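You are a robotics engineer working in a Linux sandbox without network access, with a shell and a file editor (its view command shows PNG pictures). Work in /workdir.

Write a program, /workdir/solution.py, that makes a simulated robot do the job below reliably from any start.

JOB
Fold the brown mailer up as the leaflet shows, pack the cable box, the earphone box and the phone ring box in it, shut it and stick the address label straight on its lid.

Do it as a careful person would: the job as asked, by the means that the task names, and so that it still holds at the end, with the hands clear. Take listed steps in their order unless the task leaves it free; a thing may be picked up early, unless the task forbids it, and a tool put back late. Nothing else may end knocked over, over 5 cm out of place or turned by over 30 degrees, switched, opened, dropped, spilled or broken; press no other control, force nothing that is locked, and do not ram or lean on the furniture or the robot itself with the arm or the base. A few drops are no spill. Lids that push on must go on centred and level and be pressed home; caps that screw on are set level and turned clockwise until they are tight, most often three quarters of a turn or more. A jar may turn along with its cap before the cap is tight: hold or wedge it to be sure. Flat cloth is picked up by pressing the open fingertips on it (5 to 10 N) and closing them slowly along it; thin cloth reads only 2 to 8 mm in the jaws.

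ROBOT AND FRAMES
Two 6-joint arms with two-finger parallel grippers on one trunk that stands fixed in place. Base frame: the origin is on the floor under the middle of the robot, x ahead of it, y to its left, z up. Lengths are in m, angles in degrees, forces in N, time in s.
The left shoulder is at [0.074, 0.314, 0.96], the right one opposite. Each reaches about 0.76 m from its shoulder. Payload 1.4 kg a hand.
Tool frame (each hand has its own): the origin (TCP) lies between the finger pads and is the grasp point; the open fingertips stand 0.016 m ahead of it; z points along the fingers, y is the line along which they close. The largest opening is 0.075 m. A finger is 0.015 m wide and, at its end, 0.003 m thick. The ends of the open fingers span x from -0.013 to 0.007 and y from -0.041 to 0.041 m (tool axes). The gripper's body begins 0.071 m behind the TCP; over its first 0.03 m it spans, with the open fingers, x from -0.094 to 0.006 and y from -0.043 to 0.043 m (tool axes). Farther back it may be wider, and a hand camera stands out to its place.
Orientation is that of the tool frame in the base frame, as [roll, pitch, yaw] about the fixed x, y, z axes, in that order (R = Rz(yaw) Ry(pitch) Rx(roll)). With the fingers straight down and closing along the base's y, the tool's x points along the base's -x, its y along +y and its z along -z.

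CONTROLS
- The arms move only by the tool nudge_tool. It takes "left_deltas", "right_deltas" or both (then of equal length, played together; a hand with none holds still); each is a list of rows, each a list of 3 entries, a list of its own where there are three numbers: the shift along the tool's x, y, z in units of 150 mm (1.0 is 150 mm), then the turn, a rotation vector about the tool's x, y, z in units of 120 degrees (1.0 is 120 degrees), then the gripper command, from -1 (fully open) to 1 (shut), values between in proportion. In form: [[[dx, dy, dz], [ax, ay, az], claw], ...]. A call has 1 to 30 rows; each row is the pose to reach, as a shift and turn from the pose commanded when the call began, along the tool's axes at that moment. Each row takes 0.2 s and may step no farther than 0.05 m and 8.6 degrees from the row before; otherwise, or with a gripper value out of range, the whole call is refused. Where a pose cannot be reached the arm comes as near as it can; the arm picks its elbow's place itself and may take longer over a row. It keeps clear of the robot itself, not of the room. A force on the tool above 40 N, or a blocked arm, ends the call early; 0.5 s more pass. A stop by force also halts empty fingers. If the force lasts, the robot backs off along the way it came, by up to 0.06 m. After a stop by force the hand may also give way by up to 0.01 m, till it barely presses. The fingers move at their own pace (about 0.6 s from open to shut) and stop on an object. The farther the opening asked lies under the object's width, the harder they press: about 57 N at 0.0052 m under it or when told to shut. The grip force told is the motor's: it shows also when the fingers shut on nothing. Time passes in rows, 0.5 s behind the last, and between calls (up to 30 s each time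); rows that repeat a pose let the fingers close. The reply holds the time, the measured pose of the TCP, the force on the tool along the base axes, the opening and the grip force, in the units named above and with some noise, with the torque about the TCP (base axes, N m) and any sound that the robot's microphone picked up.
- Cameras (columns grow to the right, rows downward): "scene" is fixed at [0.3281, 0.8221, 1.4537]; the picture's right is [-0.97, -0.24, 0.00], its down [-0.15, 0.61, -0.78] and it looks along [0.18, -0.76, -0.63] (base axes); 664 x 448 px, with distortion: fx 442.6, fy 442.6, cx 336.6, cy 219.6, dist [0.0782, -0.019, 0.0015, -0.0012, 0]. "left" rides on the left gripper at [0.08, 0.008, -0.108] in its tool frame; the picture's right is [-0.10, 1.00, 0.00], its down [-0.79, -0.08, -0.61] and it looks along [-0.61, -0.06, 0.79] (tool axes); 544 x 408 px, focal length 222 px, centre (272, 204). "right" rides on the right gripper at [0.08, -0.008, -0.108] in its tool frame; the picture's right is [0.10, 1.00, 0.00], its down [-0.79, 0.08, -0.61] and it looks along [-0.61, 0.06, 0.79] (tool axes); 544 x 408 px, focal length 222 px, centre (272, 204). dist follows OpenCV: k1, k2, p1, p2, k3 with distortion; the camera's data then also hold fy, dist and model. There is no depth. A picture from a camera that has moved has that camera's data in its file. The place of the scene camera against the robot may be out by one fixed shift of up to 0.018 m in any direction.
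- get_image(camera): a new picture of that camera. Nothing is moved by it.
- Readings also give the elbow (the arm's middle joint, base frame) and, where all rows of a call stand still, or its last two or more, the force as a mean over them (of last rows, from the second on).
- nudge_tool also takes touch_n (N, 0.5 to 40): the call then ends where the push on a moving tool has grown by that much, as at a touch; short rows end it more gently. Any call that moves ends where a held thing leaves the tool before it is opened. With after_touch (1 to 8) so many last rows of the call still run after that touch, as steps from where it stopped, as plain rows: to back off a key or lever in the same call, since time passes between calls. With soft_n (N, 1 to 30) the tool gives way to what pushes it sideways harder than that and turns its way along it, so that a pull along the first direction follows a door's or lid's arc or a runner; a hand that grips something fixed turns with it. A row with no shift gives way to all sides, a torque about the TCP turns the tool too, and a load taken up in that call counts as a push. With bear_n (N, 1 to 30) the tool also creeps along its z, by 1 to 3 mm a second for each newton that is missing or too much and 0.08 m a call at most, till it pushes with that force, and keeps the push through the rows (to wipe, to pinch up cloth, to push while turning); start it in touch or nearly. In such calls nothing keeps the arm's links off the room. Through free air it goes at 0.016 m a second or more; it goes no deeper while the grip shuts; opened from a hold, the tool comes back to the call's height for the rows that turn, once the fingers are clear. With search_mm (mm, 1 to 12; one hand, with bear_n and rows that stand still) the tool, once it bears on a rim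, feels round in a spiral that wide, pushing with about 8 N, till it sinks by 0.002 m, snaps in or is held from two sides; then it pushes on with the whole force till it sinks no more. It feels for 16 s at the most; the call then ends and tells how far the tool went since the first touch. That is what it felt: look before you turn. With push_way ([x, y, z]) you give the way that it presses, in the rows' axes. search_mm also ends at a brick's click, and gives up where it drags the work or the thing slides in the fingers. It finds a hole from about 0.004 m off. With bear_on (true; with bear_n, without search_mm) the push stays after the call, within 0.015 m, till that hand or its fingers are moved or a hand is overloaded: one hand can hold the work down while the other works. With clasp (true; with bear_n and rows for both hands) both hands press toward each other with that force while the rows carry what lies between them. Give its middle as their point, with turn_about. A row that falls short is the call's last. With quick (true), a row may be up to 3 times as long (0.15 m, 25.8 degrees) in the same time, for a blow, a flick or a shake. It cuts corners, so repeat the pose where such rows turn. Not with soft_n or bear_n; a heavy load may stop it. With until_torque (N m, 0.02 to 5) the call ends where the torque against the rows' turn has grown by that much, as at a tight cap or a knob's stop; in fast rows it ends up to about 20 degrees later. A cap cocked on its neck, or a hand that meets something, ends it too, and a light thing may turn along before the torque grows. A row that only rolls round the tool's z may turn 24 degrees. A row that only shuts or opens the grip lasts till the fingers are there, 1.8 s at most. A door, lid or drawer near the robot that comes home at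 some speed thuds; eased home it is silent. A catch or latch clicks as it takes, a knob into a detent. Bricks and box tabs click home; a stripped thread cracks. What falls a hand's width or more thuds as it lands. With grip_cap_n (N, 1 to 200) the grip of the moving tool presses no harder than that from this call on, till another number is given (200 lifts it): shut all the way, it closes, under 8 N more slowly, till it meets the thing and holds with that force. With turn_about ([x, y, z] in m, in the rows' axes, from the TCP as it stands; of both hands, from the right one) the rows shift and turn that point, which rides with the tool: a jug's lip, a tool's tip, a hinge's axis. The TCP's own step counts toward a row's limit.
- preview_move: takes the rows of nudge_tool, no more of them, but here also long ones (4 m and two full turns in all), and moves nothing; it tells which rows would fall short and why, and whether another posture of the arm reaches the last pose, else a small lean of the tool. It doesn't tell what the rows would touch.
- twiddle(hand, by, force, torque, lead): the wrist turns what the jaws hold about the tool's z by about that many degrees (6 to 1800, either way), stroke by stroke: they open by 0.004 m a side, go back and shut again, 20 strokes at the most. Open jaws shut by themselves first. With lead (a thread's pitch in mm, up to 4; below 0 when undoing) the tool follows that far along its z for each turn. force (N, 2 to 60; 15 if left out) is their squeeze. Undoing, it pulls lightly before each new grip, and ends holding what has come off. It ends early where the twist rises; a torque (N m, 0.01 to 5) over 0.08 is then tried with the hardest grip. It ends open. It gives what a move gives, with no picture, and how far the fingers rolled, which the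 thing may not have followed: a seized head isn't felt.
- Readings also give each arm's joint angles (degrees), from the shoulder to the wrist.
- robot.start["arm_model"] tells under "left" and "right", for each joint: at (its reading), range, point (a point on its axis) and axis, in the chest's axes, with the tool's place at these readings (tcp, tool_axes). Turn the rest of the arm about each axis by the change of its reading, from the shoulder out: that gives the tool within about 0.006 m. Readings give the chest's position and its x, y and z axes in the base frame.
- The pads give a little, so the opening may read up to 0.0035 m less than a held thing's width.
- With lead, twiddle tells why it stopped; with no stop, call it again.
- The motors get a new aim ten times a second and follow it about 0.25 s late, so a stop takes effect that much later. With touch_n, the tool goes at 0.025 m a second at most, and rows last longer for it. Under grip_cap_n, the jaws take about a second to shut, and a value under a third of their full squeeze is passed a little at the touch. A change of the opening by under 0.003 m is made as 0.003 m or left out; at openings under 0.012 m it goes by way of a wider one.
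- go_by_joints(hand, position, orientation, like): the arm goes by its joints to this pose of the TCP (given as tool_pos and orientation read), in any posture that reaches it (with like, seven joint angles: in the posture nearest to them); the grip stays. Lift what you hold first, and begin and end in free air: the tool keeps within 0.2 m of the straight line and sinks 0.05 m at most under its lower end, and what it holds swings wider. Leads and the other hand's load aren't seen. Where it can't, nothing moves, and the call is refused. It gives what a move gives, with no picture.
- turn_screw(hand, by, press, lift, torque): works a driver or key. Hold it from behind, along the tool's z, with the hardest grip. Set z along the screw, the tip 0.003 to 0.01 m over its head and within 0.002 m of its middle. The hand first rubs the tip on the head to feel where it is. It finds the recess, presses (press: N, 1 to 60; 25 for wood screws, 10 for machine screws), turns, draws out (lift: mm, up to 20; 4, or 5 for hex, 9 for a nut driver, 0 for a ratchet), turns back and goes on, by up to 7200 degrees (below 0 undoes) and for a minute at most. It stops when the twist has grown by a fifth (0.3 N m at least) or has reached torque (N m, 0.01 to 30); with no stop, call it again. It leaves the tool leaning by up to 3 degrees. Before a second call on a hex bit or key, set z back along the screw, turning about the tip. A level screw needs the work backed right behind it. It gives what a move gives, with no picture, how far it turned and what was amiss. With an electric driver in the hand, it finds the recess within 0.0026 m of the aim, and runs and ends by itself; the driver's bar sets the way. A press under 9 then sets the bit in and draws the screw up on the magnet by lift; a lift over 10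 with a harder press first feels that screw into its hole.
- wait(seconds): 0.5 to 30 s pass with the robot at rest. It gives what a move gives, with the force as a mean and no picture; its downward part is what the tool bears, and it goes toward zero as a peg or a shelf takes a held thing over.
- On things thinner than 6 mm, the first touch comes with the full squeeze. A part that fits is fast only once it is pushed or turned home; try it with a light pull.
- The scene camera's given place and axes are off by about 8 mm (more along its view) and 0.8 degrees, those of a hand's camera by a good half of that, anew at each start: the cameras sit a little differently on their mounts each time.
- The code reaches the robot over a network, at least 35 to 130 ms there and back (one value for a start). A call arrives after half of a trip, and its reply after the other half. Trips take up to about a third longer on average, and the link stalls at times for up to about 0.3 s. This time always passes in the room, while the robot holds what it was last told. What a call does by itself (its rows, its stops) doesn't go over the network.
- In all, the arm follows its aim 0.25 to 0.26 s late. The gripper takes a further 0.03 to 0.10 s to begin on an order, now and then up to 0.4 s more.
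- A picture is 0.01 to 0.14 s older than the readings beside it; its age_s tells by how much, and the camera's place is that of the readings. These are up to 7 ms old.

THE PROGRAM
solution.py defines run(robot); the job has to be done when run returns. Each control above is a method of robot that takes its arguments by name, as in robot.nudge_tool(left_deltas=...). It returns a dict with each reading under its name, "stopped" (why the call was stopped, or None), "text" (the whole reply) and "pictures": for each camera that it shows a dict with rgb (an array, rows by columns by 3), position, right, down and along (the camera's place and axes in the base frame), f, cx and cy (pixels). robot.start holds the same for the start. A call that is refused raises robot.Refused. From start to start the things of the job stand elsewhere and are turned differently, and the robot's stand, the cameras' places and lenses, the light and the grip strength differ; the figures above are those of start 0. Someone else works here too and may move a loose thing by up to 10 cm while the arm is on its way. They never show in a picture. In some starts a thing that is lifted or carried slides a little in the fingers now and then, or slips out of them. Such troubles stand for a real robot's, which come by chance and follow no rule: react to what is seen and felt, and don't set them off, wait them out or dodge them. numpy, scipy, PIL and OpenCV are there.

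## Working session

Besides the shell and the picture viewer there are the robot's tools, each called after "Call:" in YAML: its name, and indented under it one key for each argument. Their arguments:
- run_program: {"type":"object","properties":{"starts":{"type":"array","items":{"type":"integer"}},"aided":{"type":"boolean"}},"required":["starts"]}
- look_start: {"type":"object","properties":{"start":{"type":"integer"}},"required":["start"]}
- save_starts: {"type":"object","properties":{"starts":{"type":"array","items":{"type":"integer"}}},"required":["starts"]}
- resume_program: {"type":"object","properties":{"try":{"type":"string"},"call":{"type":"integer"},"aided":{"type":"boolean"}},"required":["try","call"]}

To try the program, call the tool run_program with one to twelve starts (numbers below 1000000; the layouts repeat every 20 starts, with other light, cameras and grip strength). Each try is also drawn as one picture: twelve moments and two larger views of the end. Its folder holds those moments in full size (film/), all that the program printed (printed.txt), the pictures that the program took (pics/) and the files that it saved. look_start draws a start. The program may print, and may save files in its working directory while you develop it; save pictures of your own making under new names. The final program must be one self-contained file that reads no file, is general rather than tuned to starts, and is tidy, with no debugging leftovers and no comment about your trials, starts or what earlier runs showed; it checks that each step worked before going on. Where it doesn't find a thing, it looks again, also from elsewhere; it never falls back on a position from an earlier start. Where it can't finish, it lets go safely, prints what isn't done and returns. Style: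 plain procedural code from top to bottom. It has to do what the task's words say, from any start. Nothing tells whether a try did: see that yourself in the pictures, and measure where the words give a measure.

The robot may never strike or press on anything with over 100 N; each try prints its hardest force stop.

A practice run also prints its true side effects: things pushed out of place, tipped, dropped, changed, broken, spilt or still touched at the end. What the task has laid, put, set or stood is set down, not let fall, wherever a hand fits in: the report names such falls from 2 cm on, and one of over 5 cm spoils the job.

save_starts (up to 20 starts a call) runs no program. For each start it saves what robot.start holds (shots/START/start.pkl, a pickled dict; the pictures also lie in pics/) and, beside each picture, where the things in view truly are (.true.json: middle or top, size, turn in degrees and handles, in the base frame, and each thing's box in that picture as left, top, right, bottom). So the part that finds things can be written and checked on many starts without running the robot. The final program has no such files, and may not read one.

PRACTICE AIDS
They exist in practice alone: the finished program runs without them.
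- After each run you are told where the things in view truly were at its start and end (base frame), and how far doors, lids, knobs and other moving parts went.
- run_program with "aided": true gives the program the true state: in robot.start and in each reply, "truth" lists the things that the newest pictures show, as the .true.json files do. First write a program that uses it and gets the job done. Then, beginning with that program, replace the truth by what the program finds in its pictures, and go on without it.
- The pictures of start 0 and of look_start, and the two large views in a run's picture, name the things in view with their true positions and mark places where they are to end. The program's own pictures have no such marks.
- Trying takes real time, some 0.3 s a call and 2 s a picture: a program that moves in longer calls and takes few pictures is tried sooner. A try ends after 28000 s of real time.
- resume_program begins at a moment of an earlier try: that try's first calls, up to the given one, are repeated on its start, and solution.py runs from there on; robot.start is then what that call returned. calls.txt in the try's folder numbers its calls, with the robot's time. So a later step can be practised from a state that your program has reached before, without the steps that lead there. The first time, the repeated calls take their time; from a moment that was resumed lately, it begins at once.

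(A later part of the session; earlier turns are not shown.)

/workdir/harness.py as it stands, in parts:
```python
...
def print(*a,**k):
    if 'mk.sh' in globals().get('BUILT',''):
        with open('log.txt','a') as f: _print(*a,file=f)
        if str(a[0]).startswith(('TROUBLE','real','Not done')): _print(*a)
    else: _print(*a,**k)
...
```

View /workdir/v/a.png

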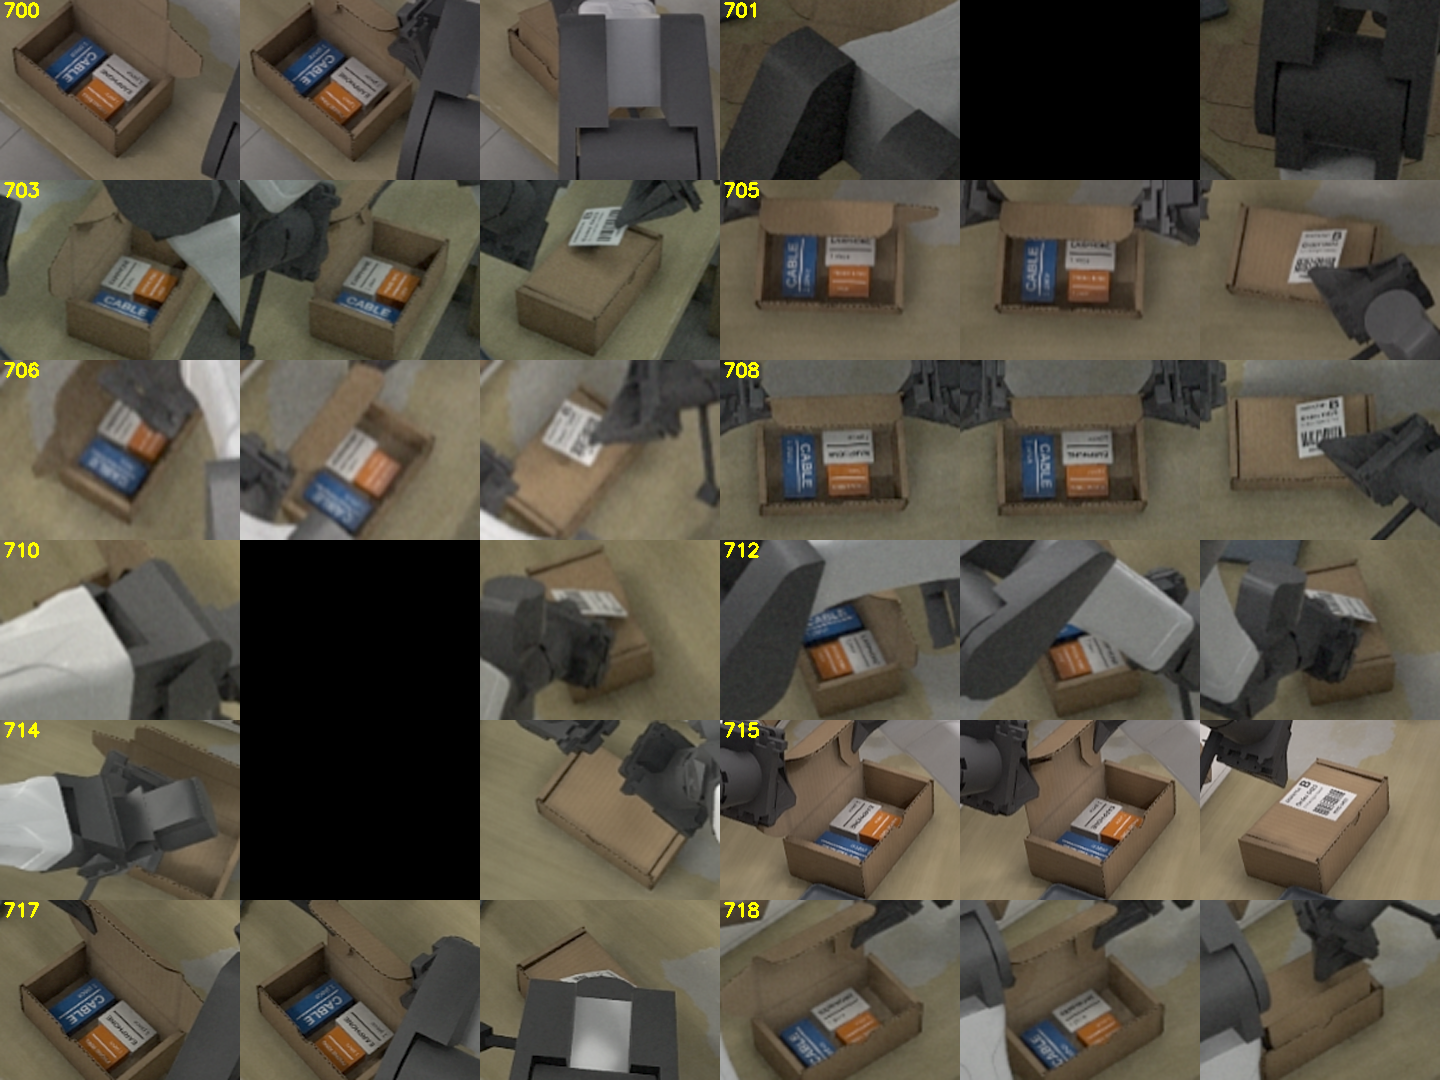

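```bash
cd /workdir; cat src/b_see.py; cat src/c_move.py; sed -n 1,60p src/f_walls.py; cat src/i_run.py
```

```text
"## Cameras"
"# The outer and inner outline of an open finger as its own hand's camera sees it."
FINGER_OUTER=np.array([(6.4,39.6,11.2),(6.5,40.4,6.3),(6.5,41.5,.2),(6.6,42.6,-7),(6.8,44.4,-15.5),(6.9,48,-24),(7,51.9,-33.7),(7.1,55.9,-43.4),(7.2,59.6,-53.1)])
FINGER_INNER=np.array([(3.7,37.3,14.8),(-1.5,36.6,13),(-6.9,36.6,9.9),(-11.4,36.8,5.1),(-16.8,36.8,-1),(-23,37.1,-8.2),(-29.2,37.5,-15.5),(-36.2,37.9,-24),(-43.9,38.4,-32.5)])
def project(picture,pose,points):
    """Pixels at which a camera at this pose sees the points."""
    local=(points-pose[0])@pose[1]; x,y=np.moveaxis(local[...,:2]/np.maximum(local[...,2:],1),-1,0)
    if 'dist' in picture:
        k1,k2,p1,p2,k3=picture['dist']; r=np.minimum(x*x+y*y,2); grow=1+k1*r+k2*r**2+k3*r**3
        x,y=x*grow+2*p1*x*y+p2*(r+2*x*x),y*grow+p1*(r+2*y*y)+2*p2*x*y
    return np.stack([picture['f']*x+picture['cx']-.5,picture.get('fy',picture['f'])*y+picture['cy']-.5],-1)
def given_pose(picture):
    u,_,v=np.linalg.svd(np.array([picture['right'],picture['down'],picture['along']]).T)
    return 1000*np.array(picture['position']),u@v
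def shifted(pose,by): return pose[0]+by[:3],Rotation.from_rotvec(by[3:],degrees=True).as_matrix()@pose[1]
def sample(image,pixels):
    """The image's values at the pixels, and 0 outside it."""
    return map_coordinates(image,[pixels[...,1],pixels[...,0]],order=1)
def peak_offset(before,peak,after): return np.clip(.5*(before-after)/(before-2*peak+after-1e-9),-1,1)
def find_mount(h,picture):
    """Pose of a hand's camera in its tool frame, from the outlines of the open fingers."""
    s=SIDE[h]; right=unit(np.array([.0974*s,.9952,0])); along=np.array([-.6093,.0596*s,.7908]); along=unit(along-right*(along@right))
    drawn=np.array([79.8,-8*s,-107.8]),np.array([right,np.cross(along,right),along]).T
    image=cv2.GaussianBlur(picture['rgb'][...,0]**.7,(0,0),.7); steps=np.linspace(0,8,25)
    points=np.array([np.array([np.interp(steps,range(9),c) for c in outline.T]).T*[1,k,1]-.46*Y for k in(1,-1) for outline in(FINGER_OUTER,FINGER_INNER)])
    def pixels(by): return project(picture,shifted(drawn,by),points)
    normals=unit(np.gradient(pixels(np.zeros(6)),axis=1))[...,::-1]*[1,-1]*np.array([1,-1,-1,1])[:,None,None]
    def contrast(by): at=pixels(by); return np.clip(sample(image,at+1.5*normals)-sample(image,at-1.5*normals),-5,5).sum()
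    by=max((np.r_[drawn[1]@shift,0,0,0] for shift in itertools.product(range(-10,11),range(-10,11),(-9,-4.5,0,4.5,9))),key=contrast)
    for reach in(3,2,2):
        at,t=pixels(by),np.arange(-reach,reach+.01,.25)
        slope=gaussian_filter1d(sample(image,at[:,:,None]+t[:,None]*normals[:,:,None]),2,axis=2,order=1)
        k=slope[...,1:-1].argmax(2)[...,None]+1; near=[np.take_along_axis(slope,k+i,2)[...,0] for i in(-1,0,1)]
        edges=at+normals*(t[k[...,0]]+.25*peak_offset(*near))[...,None]; weight=np.clip(near[1]/.6,0,1)/.3
        def misfit(x): return np.r_[(((pixels(x)-edges)*normals).sum(2)*weight).ravel(),x[:3]/4,x[3:]/.17]
        by=least_squares(misfit,by,loss='soft_l1').x
    return shifted(drawn,by)
def make_view(camera,picture,reading):
    """A picture with its log brightness, its two log colour ratios, the joint angles, and bodies that screen the view."""
    rgb=picture['rgb'].astype(np.float32); log=np.log(cv2.GaussianBlur(rgb,(0,0),.9)+3)
    return SimpleNamespace(camera=camera,picture=picture,screen=np.zeros((0,1,4)),light=np.log(rgb.mean(2)+6),red=log[...,0]-log[...,1],yellow=log[...,1]-log[...,2],q={h:joints(h,*read_pose(h,reading)) for h in HANDS},width={h:1000*reading[h+'_gripper_width'] for h in HANDS})
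def camera_pose(view,errors=None):
    """Where the view's camera truly is."""
    error=(errors or S.errors)[view.camera]
    if view.camera=='scene': return shifted(given_pose(view.picture),error)
    p,R=arm(view.camera,view.q[view.camera]+error)[:2]; mount=S.mounts[view.camera]
    return p+R@mount[0],R@mount[1]
"## Fitting shapes to pictures"
def solid(outlines,height,piece=14):
    """Flat convex bodies: their faces as planes, and their edges cut into short pieces."""
    planes,pieces,owners=[],[],[]
    for k,outline in enumerate(outlines):
        normals,offsets=sides_of(outline); faces=[(0,0,1,height),(0,0,-1,0),*np.c_[normals,0*offsets,offsets]]
        planes.append(faces+[faces[0]]*(10-len(faces))); corners=np.array(outline,float)
        edges=[(np.r_[a,z],np.r_[b,z]) for a,b in zip(corners,np.roll(corners,1,0)) for z in(0,height)]
        if height>8: edges+=[(np.r_[a,0],np.r_[a,height]) for a in corners]
        for a,b in edges:
            cuts=np.linspace(a,b,int(np.linalg.norm(b-a)/piece+1.5)); pieces+=zip(cuts,cuts[1:]); owners+=[k]*(len(cuts)-1)
    return SimpleNamespace(planes=np.array(planes,float),pieces=np.array(pieces),owners=np.array(owners))
def moved_planes(planes,R,t):
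    normals=planes[...,:3]@R.transpose(0,2,1)
    return np.concatenate([normals,planes[...,3:]+normals@t[...,None]],2)
def block_planes(shape,pad):
    centres,axes,halves=shape
    return moved_planes(np.concatenate([np.tile(np.r_[np.eye(3),-np.eye(3)],(len(halves),1,1)),np.tile(halves+pad,2)[...,None]],2),axes,centres)
def arm_planes(view):
    """The faces of the robot's parts, which hide what lies behind them."""
    out=[block_planes(TRUNK,0)]
    for h in HANDS:
        p,R=arm(h,view.q[h]+S.errors[h])[:2]; w=view.width[h]/2; own=h==view.camera; pad=1.5 if own else 6
        fingers=np.array([[(1,0,0,6.5+pad),(0,0,1,16+pad),(0,-k,0,pad-w),(0,k,.25,w+7+pad),(-.75,0,.66,12.5+pad),(0,0,-1,72)] for k in(1,-1)])
        out+=[block_planes(some(arm_blocks(h,p,R,75),[3] if own else slice(3,None)),pad),moved_planes(fingers,np.array([R,R]),np.array([p,p]))]
    return np.concatenate(out)
def first_hit(eye,points,planes,shrink=0):
    """Where the rays from the eye through the points first meet a body, in parts of the way to each point."""
    flat=planes.reshape(-1,4).astype(np.float32); rate=(points-eye).astype(np.float32)@flat[:,:3].T+np.float32(1e-9)
    t=((flat[:,3]-shrink-flat[:,:3]@eye).astype(np.float32)/rate).reshape(len(points),*planes.shape[:2]); leaving=(rate>0).reshape(t.shape)
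    enter,leave=np.where(leaving,0,t).max(2),np.where(leaving,t,np.inf).min(2)
    return np.where(enter<leave,enter,np.inf).min(1,initial=np.inf)
def edge_clues(view,pose,planes,ends,mask,reach,inner):
    """For each piece of edge in view: its number, its normal in the picture, and likely edges along that normal."""
    eye,middle=pose[0],ends.mean(1); pixels=project(view.picture,pose,ends); centre=pixels.mean(1); depth=(middle-eye)@pose[1][:,2]
    along=pixels[:,1]-pixels[:,0]; normal=unit(along)[:,::-1]*[1,-1]; size=np.array(mask.shape[::-1])
    seen=np.flatnonzero((depth>40)&(centre>3).all(1)&(centre<size-4).all(1)&(np.linalg.norm(along,axis=1)>1.5))
    seen=seen[first_hit(eye,middle[seen],planes,.3)>1-1/depth[seen]]; seen=seen[first_hit(eye,middle[seen],view.screen)>1]
    pixel=normal[seen]@pose[1][:,:2].T*(depth[seen]/view.picture['f'])[:,None]; arms=arm_planes(view)
    def covered(bodies,offsets,limit): return np.array([first_hit(eye,middle[seen]+k*pixel,bodies)<limit for k in offsets])
    left2,left,right,right2=covered(planes,(-2.5,-.3,.3,2.5),9); thick=covered(planes,(-6,6),9).any(0)
    outline=(left&left2&~right&~right2)|(right&right2&~left&~left2)
    keep=(outline|(inner&left&right&left2&right2))&~covered(arms,(-2,2),np.where(outline,1.3,1)).any(0)
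    seen,outline=seen[keep],outline[keep]; normal=normal[seen]*np.where(left[keep],1,-1)[:,None]
    t=np.arange(-reach-4,reach+4.1,.5); line=centre[seen,None,None]+t[:,None,None]*normal[:,None,None]+np.linspace(-.4,.4,5)[:,None]*along[seen,None,None]
    inside,light=sample(mask,line).mean(2),sample(view.light,line).mean(2)
    step=-gaussian_filter1d(inside,2.6,order=1)*3.6*np.clip(np.roll(inside,5,1)+.5,0,1)*np.clip(.5-np.roll(inside,-5,1),0,1)
    shade=np.hypot(gaussian_filter1d(light,1.8,order=1)*25,np.maximum(gaussian_filter1d(light,4)-gaussian_filter1d(light,1.5),0)*25)
    shade=.5*np.tanh(shade)*np.clip(np.minimum(np.roll(inside,6,1),np.roll(inside,-6,1))+.3,0,1)
    strength=np.where(outline[:,None],step,shade); before,peak,after=strength[:,7:-9],strength[:,8:-8],strength[:,9:-7]
    order=np.argsort(np.where((peak>before)&(peak>=after),-peak,0),1)[:,:5]
    offsets=np.take_along_axis(t[8:-8]+.5*peak_offset(before,peak,after),order,1)
    weights=np.take_along_axis(np.where((peak>before)&(peak>=after),np.clip(peak,0,1)**2,0),order,1)
    known=(abs(inside[:,abs(t)<5]).mean(1)>.5)&thick[keep]
    return SimpleNamespace(seen=seen,normal=normal,offsets=offsets,weights=weights,outline=outline&known,noise=np.hypot(.8,view.picture['f']/depth[seen]),centre=centre[seen])
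def fit(views,masks,shape,place,start,covariance,reaches,inner=False):
    """Adjust a shape's parameters, and any camera errors behind them, until its edges lie on those of the pictures.

    place(x) gives the bodies' frames and the views' camera poses. The result also counts the pieces of outline
    that were found and missed, and weighs the evidence of all edges.
    """
    x,prior=start.copy(),np.linalg.inv(covariance); free=np.flatnonzero(np.diag(covariance)>1e-5)
    def edges(R,t): return shape.pieces@R[shape.owners].transpose(0,2,1)+t[shape.owners,None]
    for reach in reaches:
        R,t,poses=place(x); ends,planes=edges(R,t),moved_planes(shape.planes,R,t)
        clues=[edge_clues(view,pose,planes,ends,mask,reach,inner and reach<12) for view,pose,mask in zip(views,poses,masks)]
        def across(x):
            R,t,poses=place(x); middles=edges(R,t).mean(1)
            return np.concatenate([(project(view.picture,pose,middles[c.seen])*c.normal).sum(1) for view,pose,c in zip(views,poses,clues)])
        here=across(x); slopes=np.zeros((len(here),len(x)))
        for k in free: slopes[:,k]=(across(x+.05*np.eye(len(x))[k])-here)/.05
        offsets,weights,outline,noise=[np.concatenate([getattr(c,name) for c in clues]) for name in('offsets','weights','outline','noise')]
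        spread=np.minimum(((slopes@covariance)*slopes).sum(1),(reach/2)**2); change=np.zeros(len(x))
        for cooling in .55**np.arange(9):
            variance=noise**2+cooling*spread; likely=weights*np.exp(-.5*(offsets-(slopes@change)[:,None])**2/variance[:,None])
            share=likely/(likely.sum(1,keepdims=True)+.03); trust=.5/variance
            information=slopes.T@(slopes*(trust*share.sum(1))[:,None])+prior
            change=np.linalg.solve(information,slopes.T@(trust*(share*offsets).sum(1))+prior@(start-x))
        x=x+change
    found=share.sum(1)>.5
    dbg(setattr(S,'clues',(clues,found,slopes@change)))
    evidence=(np.log((likely.sum(1)+.03)/.1)*np.where(outline,1,.5)).sum()-(x-start)@prior@(x-start)
    evidence+=.15*sum(covered_area(view,pose,planes,mask) for view,pose,mask in zip(views,poses,masks))
    return SimpleNamespace(x=x,covariance=np.linalg.inv(information),found=(outline&found).sum(),missed=(outline&~found).sum(),evidence=evidence)
CAMERAS=('left','right','scene')
"# How far each camera error may stray between two looks; the joints have some play."
PLAY=np.diag(np.r_[[.25]*12,[.3]*3,[.02]*3]**2)
def fit_thing(views,mask_of,shape,frames,start,doubt,reaches=(14,8,5),inner=False):
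    """Fit a thing's parameters together with the cameras' errors; frames(parameters) places its bodies."""
    n=len(start); covariance=np.zeros((n+18,n+18)); covariance[:n,:n]=np.diag(np.square(doubt)); covariance[n:,n:]=S.doubt+PLAY
    def errors(x): return dict(zip(CAMERAS,x[n:].reshape(3,6)))
    def place(x): return *frames(x[:n]),[camera_pose(view,errors(x)) for view in views]
    result=fit(views,[mask_of(view) for view in views],shape,place,np.r_[start,S.usual],covariance,reaches,inner)
    result.errors,result.doubt,result.x=errors(result.x),result.covariance[n:,n:],result.x[:n]
    result.good=result.found>=6 and result.missed<.3*result.found
    return result
def passable(result):
    """Whether the best fit to be had will do; a background of the thing's own colour hides some of its outline."""
    return result.found>=6 and result.missed<(.25+.15*S.tries)*result.found
def adopt(result):
    """Work with the camera errors of this fit from now on, and let them correct the usual ones."""
    S.errors=result.errors; gain=S.doubt@np.linalg.inv(S.doubt+PLAY)
    S.usual=S.usual+gain@(np.concatenate([S.errors[c] for c in CAMERAS])-S.usual)
    S.doubt=S.doubt-gain@(S.doubt+PLAY-result.doubt)@gain.T+.03*PLAY
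def coarse_rays(view,pose):
    """Points on the rays through every eighth pixel, row by row."""
    picture=view.picture; v,u=np.mgrid[4:view.light.shape[0]:8,4:view.light.shape[1]:8]
    return pose[0]+np.c_[(u.ravel()-picture['cx'])/picture['f'],(v.ravel()-picture['cy'])/picture['f'],np.ones(u.size)]@pose[1].T
def covered_area(view,pose,planes,mask):
    """How much of the mask the bodies explain; what they cover outside it counts against them."""
    rays=coarse_rays(view,pose); covered=first_hit(pose[0],rays,planes)<first_hit(pose[0],rays,view.screen)
    return mask[4::8,4::8].ravel()[covered]@np.isinf(first_hit(pose[0],rays[covered],arm_planes(view)))
def unhidden(view,mask):
    """The mask, with 0 wherever an arm is in the way."""
    pose=camera_pose(view); free=np.isinf(first_hit(pose[0],coarse_rays(view,pose),arm_planes(view))).reshape(mask[4::8,4::8].shape)
    return np.pad(mask*cv2.resize(free*1.,mask.shape[::-1]),1)
def search(views,parts,xs,ys,yaws):
    """The pose (x, y, yaw) on the table at which a pattern of (mask, points, weight) parts is seen best."""
    places=np.array([(x,y,TABLE_TOP) for x in xs for y in ys]); scores=np.zeros((len(yaws),len(places)))
    for view in views:
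        pose=camera_pose(view); shown=first_hit(pose[0],places,block_planes(S.obstacles.get('leaflet',TRUNK),0))>1
        shown&=first_hit(pose[0],places+20*Z,view.screen)>1
        for mask_of,points,weight in parts:
            mask=unhidden(view,cv2.GaussianBlur(mask_of(view),(0,0),1.5))
            for k,yaw in enumerate(yaws):
                pixels=project(view.picture,pose,places[:,None]+points@rot(Z,yaw).T)+1.5
                u,v=np.moveaxis(np.clip(pixels,0,np.array(mask.shape[::-1])-1).astype(int),-1,0); scores[k]+=weight*mask[v,u].mean(1)*shown
    k,i=np.unravel_index(scores.argmax(),scores.shape)
    return np.r_[places[i,:2],yaws[k]]
def around(middle,span,step): return middle+np.arange(-span,span+.1,step)
def patch(length,width,height,n=4):
    """Points over a level rectangle."""
    return np.array([(x*length,y*width,height) for x in np.linspace(-.42,.42,n) for y in np.linspace(-.42,.42,n)])
def border(length,width,height,n=5):
    """Points along the sides of a level rectangle."""
    return np.array([(x*length,y*width,height) for t in np.linspace(-.4,.4,n) for k in(-.5,.5) for x,y in((t,k),(k,t))])
def block_shape(length,width,height): return solid([[(x*length/2,y*width/2) for x,y in((-1,-1),(1,-1),(1,1),(-1,1))]],height,10)
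def standing(x):
    """The frame of a thing at x, y, yaw and height."""
< truncated lines 187-232 >
...sed as error: raise Trouble('%s was refused: %s'%(name,error))
    if 'left_tool_pos' in reply: S.reading=reply
    S.clicked=S.clicked or 'click' in str(reply.get('heard'))
    dbg(note(name,reply))
    return reply
def require(condition,complaint):
    if not condition: raise Trouble(complaint)
def require_unstopped(reply):
    if reply['stopped']:
        for h in HANDS: stand_still(h)
        raise Trouble('a hand gave way: %s'%reply['stopped'])
def rest(seconds): require_unstopped(call('wait',seconds=seconds))
def work_at(x,y,yaw): S.place=np.array([x,y,yaw],float)
def work_frame(): return np.r_[S.place[:2],TABLE_TOP],rot(Z,S.place[2])
def hand(heading=0,pitch=0,lean=0):
    """Orientation of a hand that points down and closes along X, then pitched to point back, leant and turned."""
    return rot(Z,90+heading)@rot(X,lean)@rot(Y,-pitch)@DOWN
def fingertip(side,width): return TIP+side*width/2*Y
def levers(h,p,R,tip):
    """Joint angles at a pose in the work frame, and how the point tip shifts and turns with each joint."""
    origin,frame=work_frame(); point=origin+frame@p; q=joints(h,point-frame@R@tip,frame@R)
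    if q is None: raise Trouble('the %s hand cannot reach its place'%h)
    places,axes=arm(h,q)[2:4]
    return q,np.cross(axes,point-places)@frame,axes@frame
def aim(h,p,R,width=None,tip=TIP,force=(0,0,0),moment=(0,0,0)):
    """The command that brings the hand's point tip to p and makes its soft joints push with a force and a moment (N mm)."""
    q,shifts,turns=levers(h,np.array(p,float),R,tip); give=np.degrees((shifts@force+turns@moment)/JOINT_STIFFNESS)
    return SimpleNamespace(command=arm(h,q-S.errors[h]+give)[:2],pose=arm(h,q)[:2],width=width)
def offset(goal,by):
    """An aim shifted along the base's axes."""
    return SimpleNamespace(command=(goal.command[0]+by,goal.command[1]),pose=(goal.pose[0]+by,goal.pose[1]),width=goal.width)
def compliance(h,p,R,tip):
    shifts=levers(h,p,R,tip)[1]
    return shifts.T/JOINT_STIFFNESS@shifts
def true_pose(h): return arm(h,joints(h,*read_pose(h,S.reading))+S.errors[h])[:2]
def where(h,tip=TIP):
    """Place of a point of the hand, and the hand's orientation, in the work frame."""
    (p,R),(origin,frame)=true_pose(h),work_frame()
    return (p+R@tip-origin)@frame,frame.T@R
def opening(h): return 1000*S.reading[h+'_gripper_width']
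def stand_still(h):
    """Take the hand's measured pose as its command, as the robot does after a stop; the two may differ a little."""
    pose=read_pose(h,S.reading); S.adrift.add(h); S.aims[h]=SimpleNamespace(command=pose,pose=pose,width=S.aims[h].width if h in S.aims else opening(h))
def between(a,b,t):
    turn=Rotation.from_matrix(a[1].T@b[1]).as_rotvec()
    return a[0]+t*(b[0]-a[0]),a[1]@Rotation.from_rotvec(t*turn).as_matrix()
def angle_between(A,B): return np.degrees(np.arccos(np.clip((np.trace(A.T@B)-1)/2,-1,1)))
def rows_along(last,aims,step):
    """Aims in steps short enough for one row each."""
    rows=[]
    for goal in aims:
        (p0,R0),(p1,R1)=last.command,goal.command; n=int(max(np.linalg.norm(p1-p0)/step,angle_between(R0,R1)/7.5))+1
        width=last.width if goal.width is None else goal.width
        rows+=[SimpleNamespace(command=between(last.command,goal.command,k/n),pose=between(last.pose,goal.pose,k/n),width=width) for k in range(1,n+1)]
        last=rows[-1]
    return rows
def room(h,goal,width,others=(),folds=()):
    """Margins (mm) of an aim: to the joint limits, the trunk, the table, the things on it, other blocks and the mailer."""
    margins=[3*min(slack(h,*goal.command),slack(h,*goal.pose))]
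    if margins[0]<0: return margins
    commanded,true=arm_blocks(h,*goal.command,width),arm_blocks(h,*goal.pose,width); body=some(true,slice(2,None)); origin,frame=work_frame()
    margins+=[gap(some(commanded,slice(9)),TRUNK)-9,2*gap(body,TABLE),gap(true,joined(*S.obstacles.values()))]
    return margins+[gap(commanded,other) for other in others]+[2*point_gap(sheet(S.fold|fold)@frame.T+origin,body) for fold in folds]
def best(options,margins):
    """The option whose least margin is the largest."""
    def score(option):
        try: found=margins(option)
        except Trouble: return -999
        return min(found)+.02*np.minimum(found,40).sum()
    return max(options,key=score)
def delta(start,row):
    (p0,R0),(p,R)=start.command,row.command
    return [((p-p0)@R0/150).tolist(),(Rotation.from_matrix(R0.T@R).as_rotvec(degrees=True)/120).tolist(),float(np.clip(1-row.width/37.5,-1,1))]
def checked_deltas(rows,n):
    """The first n rows as the robot takes them; where an arm would touch the trunk, they are edged away from it."""
    for _ in range(4):
        deltas={h+'_deltas':[delta(S.aims[h],row) for row in rows[h][:n]] for h in rows}
        preview=call('preview_move',**deltas)['text']; short=re.search(r'(left|right) hand would fall short: row (\d+)',preview)
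        if 'fall short' not in preview: return deltas
        require(short and 'body' in preview,preview); h,first=short[1],int(short[2])-1
        dbg(print('   edged',preview[:110]))
        rows[h][first:]=[SimpleNamespace(command=(row.command[0]+5*X+3*Z,row.command[1]),pose=row.pose,width=row.width) for row in rows[h][first:]]
    raise Trouble(preview)
def move(paths,step=30,**options):
    """Take one or both hands through their aims."""
    rows={h:rows_along(S.aims[h],aims,step) for h,aims in paths.items()}; restarts=0
    dbg(audit(rows,step))
    while any(rows.values()):
        n=min(30,max(map(len,rows.values())))
        for h in rows:
            rows[h]+=[(rows[h] or[S.aims[h]])[-1]]*(n-len(rows[h]))
            n=next((k for k in range(1,n) if angle_between(S.aims[h].command[1],rows[h][k].command[1])>115),n)
        reply=call('nudge_tool',**checked_deltas(rows,n),**options); stopped=reply['stopped']
        for h in rows: S.aims[h]=rows[h][n-1]
        if stopped or 'out of reach' in reply['text']:
            idle={h:[S.aims[h]] for h in HANDS if h not in rows}
            for h in HANDS: stand_still(h)
            restarts+=1; require('left the tool' in str(stopped) and restarts<6,'a move was stopped: %s'%stopped); move(idle)
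            done=re.search(r'row (\d+)',stopped); n=min(n,int(done.group(1))) if done else n
            rows={h:rows_along(S.aims[h],rows[h][n-1:],step+1) for h in rows}
        else: rows={h:rows[h][n:] for h in rows}
def go(h,*aims,**options): move({h:aims},**options)
def settle(h,p,R,width=None,tip=TIP):
    """Bring the hand to a place in spite of its joints' friction; returns what had to be added to the aim."""
    trim=np.zeros(3)
    for last in(False,False,True):
        go(h,aim(h,p+trim,R,width,tip),step=12); miss=p-where(h,tip)[0]
        if last or np.linalg.norm(miss)<2: return trim
        trim=trim+.8*miss
def in_base(h,p,R,width=None):
    origin,frame=work_frame()
    return aim(h,(p-origin)@frame,frame.T@R,width)
def go_by_joints(h,goal):
    """A move through free air after which the hand's command is known exactly."""
    p,R=goal.command; angles=Rotation.from_matrix(R).as_euler('xyz',degrees=True)
    require_unstopped(call('go_by_joints',hand=h,position=(p/1000).tolist(),orientation=angles.tolist(),like=S.reading[h+'_joint angles']))
    S.aims[h]=goal; S.adrift.discard(h)
def park(*hands,width=None):
    goals={h:[in_base(h,(270,-330*SIDE[h],984),rot(Z,30*SIDE[h])@DOWN,width)] for h in hands}
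    if S.adrift&set(hands):
        rows={h:rows_along(S.aims[h],goals[h],45) for h in hands}; move({h:rows[h][:-2] for h in hands},step=46)
        for h in hands: go_by_joints(h,rows[h][-1])
    move(goals,step=45)
"## Getting ready"
def calibrate():
    """Learn the cameras' and joints' errors from the fingers and from the flat mailer."""
    park(*HANDS,width=75); views=pictures(*CAMERAS)
    for view in views[:2]:
        first=S.robot.start['pictures'][view.camera]['rgb']
        S.mounts[view.camera]=find_mount(view.camera,view.picture|{'rgb':np.maximum(view.picture['rgb'],first)})
    for view in views: learn_wood(view)
    result=locate('mailer','right',lambda more:find_blank(views+more[:1])); adopt(result); work_at(*result.x[:3])
    for spot,heading,pitch,lean in(((150,-20,130),30,15,0),((170,50,120),75,35,0),((140,20,110),0,12,35)):
        place=S.place; work_at(np.clip(place[0],330,400),place[1],-90)
        aims={h:[aim(h,np.multiply(spot,(s,1,1)),hand(heading*s,pitch,lean*s))] for h,s in SIDE.items()}
        work_at(*place); move(aims,step=45); look()
    park(*HANDS)
def note_obstacle(name,frames,*span): S.obstacles[name]=blocks(span,origin=frames[1][0],R=frames[0][0])
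def survey():
    """Find what stands round the mailer."""
    S.obstacles={}
    note_obstacle('feeder',standing(locate('label','right',find_label).x),-62,62,-40,105,-75,3)
    S.tray=locate('tray','left',find_tray).x; note_obstacle('tray',standing(S.tray),-127,127,-77,77,0,21)
    note_obstacle('leaflet',leaning(locate('leaflet','right',find_leaflet).x),-212,212,-5,300,-30,3)
    park(*HANDS); look()
def clearance(points,place):
    """How far points of the mailer are from the other things when it stands at this place."""
    return point_gap(points@rot(Z,place[2]).T+[*place[:2],TABLE_TOP],joined(*S.obstacles.values()))
def clear_place(xs,ys,yaws,fold,hardest,*shunned):
    """The place with the most room for the mailer and for the hardest aims of the next steps."""
    points,now=sheet(S.fold|fold),S.place
    def margins(place):
        work_at(*place); found=[1.5*clearance(points,place),30-abs(place[0]-xs[0])/6-abs(place[2]+90)/2,40-abs(place[1])/10]
        found+=[point_gap(mailer_points(),shape)/2 for shape in shunned]
        return found+[min(room(h,goal,goal.width or 0)) for h,goal in hardest()] if found[0]>0 else[found[0]-99]
    place=best(itertools.product(xs,ys,yaws),margins); work_at(*now)
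    return np.array(place,float)
def is_shut(): return S.fold['lid']+S.fold['back']>177.5
def drag(goal):
    """Slide the flat or the shut mailer toward a place under two fingers."""
    start=S.place; spots=[(60,0,61)] if is_shut() else[(100,10,3)]+[(100,75,3),(100,165,3)]*int(S.fold['back']<4)
    def margins(option):
        (x,y,z),heading,pitch=option; found=[]
        for place in(goal,start):
            work_at(*place); aims={h:aim(h,(x*s,y,z),hand(heading*s,pitch),force=-8*Z) for h,s in SIDE.items()}
            found+=room('left',aims['left'],0,[],[{}])+room('right',aims['right'],0,[arm_blocks('left',*aims['left'].pose,0)],[{}])
        return found
    (x,y,z),heading,pitch=best(itertools.product(spots,(20,45,70,95),(10,20,30)),margins); work_at(*start)
    def both(height,**push): return {h:[aim(h,(x*s,y,z+height),hand(heading*s,pitch),0,**push)] for h,s in SIDE.items()}
    move(both(87),step=40); look()
    if np.linalg.norm(S.place-start)>8: return
    move(both(9),step=40); move(both(0,force=-8*Z),step=4)
    start=S.place; poses={h:where(h) for h in HANDS}; paths={h:[] for h in HANDS}; t=np.linspace(1/8,1,8)[:,None]; points=sheet(S.fold)
    routes=[start+(goal-start)*t**power+detour*np.sin(np.pi*t**.5)*Y for detour in(0,-35,35) for power in itertools.product((1,.5,2),repeat=3)]
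    for place in best(routes,lambda route:[min(clearance(points,place),15) for place in route]):
        last=S.place; work_at(*place)
        for h,(p,R) in poses.items():
            way=8*(np.r_[place[:2]-last[:2],0]+(rot(Z,place[2])-rot(Z,last[2]))@p)@work_frame()[1]
            paths[h].append(aim(h,p,R,force=4.5*way/(np.linalg.norm(way)+3)-8*Z))
    move(paths,step=12); move({h:[aim(h,where(h)[0]+up*Z,where(h)[1]) for up in(3,100)] for h in HANDS},step=25); look()
def slide(goal):
    for _ in range(5):
        if(abs(S.place-goal)<(8,8,3)).all(): break
"## The job"
STEPS=[(calibrate,),(survey,),(square_up,),(lift_flap,),(push_flap,),(fold_back,),(fold_front,),(press_walls,),*[(step,h) for h in HANDS for step in(fold_ears,crease_side,roll_side)],(ready_box,),*[(pack,name) for name in ITEMS],(ready_lid,),(fold_flap,),(fold_wing,'right'),(fold_wing,'left'),(shut_lid,),(stick_label,)]
def begin(robot):
    vars(S).update(robot=robot,reading=robot.start,tries=1,aims={},adrift=set(),clicked=False,grips={},locked={},load=None,way_back={},labelled=False,lifted=set(),stirred={},worked=set(),guesses=[],flat_place=None,box_place=None,fold=dict.fromkeys(FOLDS,0),mounts={},wood={},obstacles={})
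    S.errors={camera:np.zeros(6) for camera in CAMERAS}; S.usual=np.zeros(18); S.doubt=np.diag(np.r_[[1.2]*12,[8]*3,[.7]*3]**2); work_at(0,0,0)
    for h in HANDS: stand_still(h)
def back_away(h):
    """Draw a hand back along its fingers and up; a box in the left hand stays in it."""
    s=SIDE[h]; p,R=where(h); width=S.aims[h].width if opening(h)<1 or h=='left' and S.load else min(opening(h)+14,75)
    def path(way,last):
        back=p-way*R[:,2]; up=np.maximum(back,(-999,-999,110)); out=np.maximum(up*[s,1,1],(180,-999,160))*[s,1,1]
        return [aim(h,spot,R,width) for spot in(p,p,back,up)]+[aim(h,out,last,width)]
    def margins(option): return [min(room(h,goal,width)[:2]) for goal in path(*option)]+[5+option[0]/10-(option[1] is not R)]
    go(h,*path(*best(itertools.product((60,40,20,0),(R,hand(45*s,30))),margins)),step=20)
def withdraw():
    """Let go of the mailer and take both hands away from it, a hand that holds it last."""
    for h in sorted(HANDS[::-1],key=lambda h:h in S.grips):
        try:
            let_go(h)
            if where(h)[0][2]<200 or abs(where(h)[0][0])<180: back_away(h)
        except Trouble as trouble: print('The %s hand did not get clear: %s.'%(h,trouble))
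    park(*HANDS)
    dbg(print('   sync',*[(S.aims[h].command[0]-read_pose(h,S.reading)[0]).round() for h in HANDS]))
def attempt(step,*arguments):
    """Do a step; where it does not work, stand back, see how things are and try again."""
    S.worked=set()
    for tries in range(1,6):
        S.tries=min(tries,3)
        try:
            if tries>1:
                withdraw()
                if S.place.any(): look(lost=True)
            put_back()
            return step(*arguments)
        except Trouble as trouble:
            print('%s, try %d: %s.'%(step.__name__,tries,trouble))
            dbg(snag(trouble))
    raise Trouble('%s did not work'%step.__name__)
def give_up():
    """Put back what is in the hands and stand clear."""
    try:
        withdraw()
        for h,way in S.way_back.items():
            go(h,*way,step=15); width=min(opening(h)+14,75)
            go(h,*[SimpleNamespace(**vars(goal)|{'width':width}) for goal in(way[-1],*way[::-1])],step=15); park(h)
    except Trouble as trouble: print('The hands did not get clear: %s.'%trouble)
def run(robot):
    begin(robot)
    for k,step in enumerate(STEPS):
        try: attempt(*step)
        except Trouble:
            give_up(); print('Not done:',', '.join(' '.join([job.__name__.replace('_',' '),*parts]) for job,*parts in STEPS[k:]))
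            return
    print('The mailer is folded, packed, shut and labelled.')
```

```bash
cd /workdir; python3 - <<'E'
import cv2,numpy as np,glob
d='runs/139_start701/pics/'
fs=sorted(glob.glob(d+'*.png')); print(len(fs),[f.split('/')[-1] for f in fs[:40]])
sel=['000_scene','033_right','041_right','045_right','049_right','050_scene']
ims=[]
for s in sel:
    im=cv2.imread(d+s+'.png')
    if im is None: continue
    im=cv2.resize(im,(544,408)); cv2.putText(im,s,(5,20),0,.7,(0,255,255),2); ims.append(im)
while len(ims)%3: ims.append(np.zeros_like(ims[0]))
cv2.imwrite('v/b.png',np.vstack([np.hstack(ims[i:i+3]) for i in range(0,len(ims),3)]))
E
cat runs/139_start701/calls.txt | cut -c1-150 | head -70; cat chk.py; cat k32.py
```

```text
99 ['000_left.png', '000_right.png', '000_scene.png', '007_left.png', '008_right.png', '009_scene.png', '012_right.png', '013_scene.png', '016_left.png', '017_right.png', '018_scene.png', '021_left.png', '022_right.png', '023_scene.png', '026_left.png', '027_right.png', '028_scene.png', '033_right.png', '034_scene.png', '037_left.png', '038_scene.png', '041_right.png', '042_scene.png', '045_right.png', '046_scene.png', '049_right.png', '050_scene.png', '053_right.png', '054_scene.png', '057_right.png', '058_scene.png', '063_left.png', '064_right.png', '065_scene.png', '068_right.png', '069_scene.png', '072_left.png', '073_scene.png', '076_right.png', '077_scene.png']
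1 0.1 s preview_move
2 1.3 s nudge_tool
3 2.2 s go_by_joints
4 3.1 s go_by_joints
5 3.2 s preview_move
6 4.0 s nudge_tool
7 4.1 s get_image
8 4.2 s get_image
9 4.3 s get_image
10 4.7 s preview_move
11 5.5 s nudge_tool
12 5.6 s get_image
13 5.7 s get_image
14 6.8 s preview_move
15 8.6 s nudge_tool
16 8.7 s get_image
17 8.8 s get_image
18 8.9 s get_image
19 9.3 s preview_move
20 11.3 s nudge_tool
21 11.4 s get_image
22 11.5 s get_image
23 11.6 s get_image
24 12.0 s preview_move
25 14.8 s nudge_tool
26 14.9 s get_image
27 15.0 s get_image
28 15.1 s get_image
29 15.5 s preview_move
30 17.5 s nudge_tool
31 17.6 s preview_move
32 18.4 s nudge_tool
33 18.5 s get_image
34 18.6 s get_image
35 18.9 s preview_move
36 19.7 s nudge_tool
37 19.8 s get_image
38 19.9 s get_image
39 20.2 s preview_move
40 21.2 s nudge_tool
41 21.3 s get_image
42 21.4 s get_image
43 21.7 s preview_move
44 23.5 s nudge_tool
45 23.6 s get_image
46 23.7 s get_image
47 24.0 s preview_move
48 25.4 s nudge_tool
49 25.5 s get_image
50 25.6 s get_image
51 25.9 s preview_move
52 28.3 s nudge_tool
53 28.4 s get_image
54 28.5 s get_image
55 28.8 s preview_move
56 31.0 s nudge_tool
57 31.1 s get_image
58 31.2 s get_image
59 31.6 s preview_move
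60 33.9 s nudge_tool
61 34.0 s preview_move
62 35.5 s nudge_tool
63 35.6 s get_image
64 35.7 s get_image
65 35.8 s get_image
66 37.9 s preview_move
67 38.8 s nudge_tool
68 38.9 s get_image
69 39.0 s get_image
70 39.3 s preview_move
import sys,glob,json,cv2,numpy as np,re,os
def crop(f,pt,half=95):
    d=json.load(open(f[:-3]+'json')); im=cv2.imread(f); R=np.array([d['right'],d['down'],d['along']]); l=R@(np.array(pt)-d['position']); s=d['f']/l[2]
    c=(d['cx']+s*l[0],d['cy']+s*l[1]); w=int(s*.3)
    return cv2.resize(cv2.getRectSubPix(im,(w,int(w*.75)),c),(240,180),interpolation=cv2.INTER_CUBIC)
def colours(im):
    b,g,r=[im[...,i].astype(float)+5 for i in range(3)]
    return min(((r>1.75*g)&(r>70)&(g>1.25*b)).sum(),((b>1.6*r)&(b>60)).sum())
T=[]
for d in sorted(glob.glob('runs/%s_start*'%sys.argv[1])):
    L=sorted(glob.glob(d+'/pics/*_left.png')); Sn=sorted(glob.glob(d+'/pics/*_scene.png')); pt=(.40,.02,.79)
    C=[crop(f,pt) for f in Sn[-32:]]; ok=[i for i,c in enumerate(C) if colours(c)>120]
    a=C[ok[-1]] if ok else C[0]*0; b=C[max(range(len(C)),key=lambda i:colours(C[i]))]; e=crop(Sn[-1],pt)
    t=(255*(np.hstack([b,a,e])/255.)**.75).astype(np.uint8); cv2.putText(t,d.split('start')[1],(3,16),0,.6,(0,255,255),2); T.append(t)
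if len(T)%2: T.append(T[0]*0)
cv2.imwrite('v/a.png',np.vstack([np.hstack(T[i:i+2]) for i in range(0,len(T),2)]))
from dv import *
for run,start in((138,618),(134,209),(133,209)):
    sh=shots(run,start)
    for i,s in enumerate(sh):
        if s['tag'].startswith(('locate<pick','grasp')):
            views=load(s); near=s['tag'].startswith('grasp'); print(run,i,'near' if near else 'far ',S.lifted)
            for name in list(S.loose): t=time.time(); r=find_box(views,name,near); judge_thing(name,r)
```

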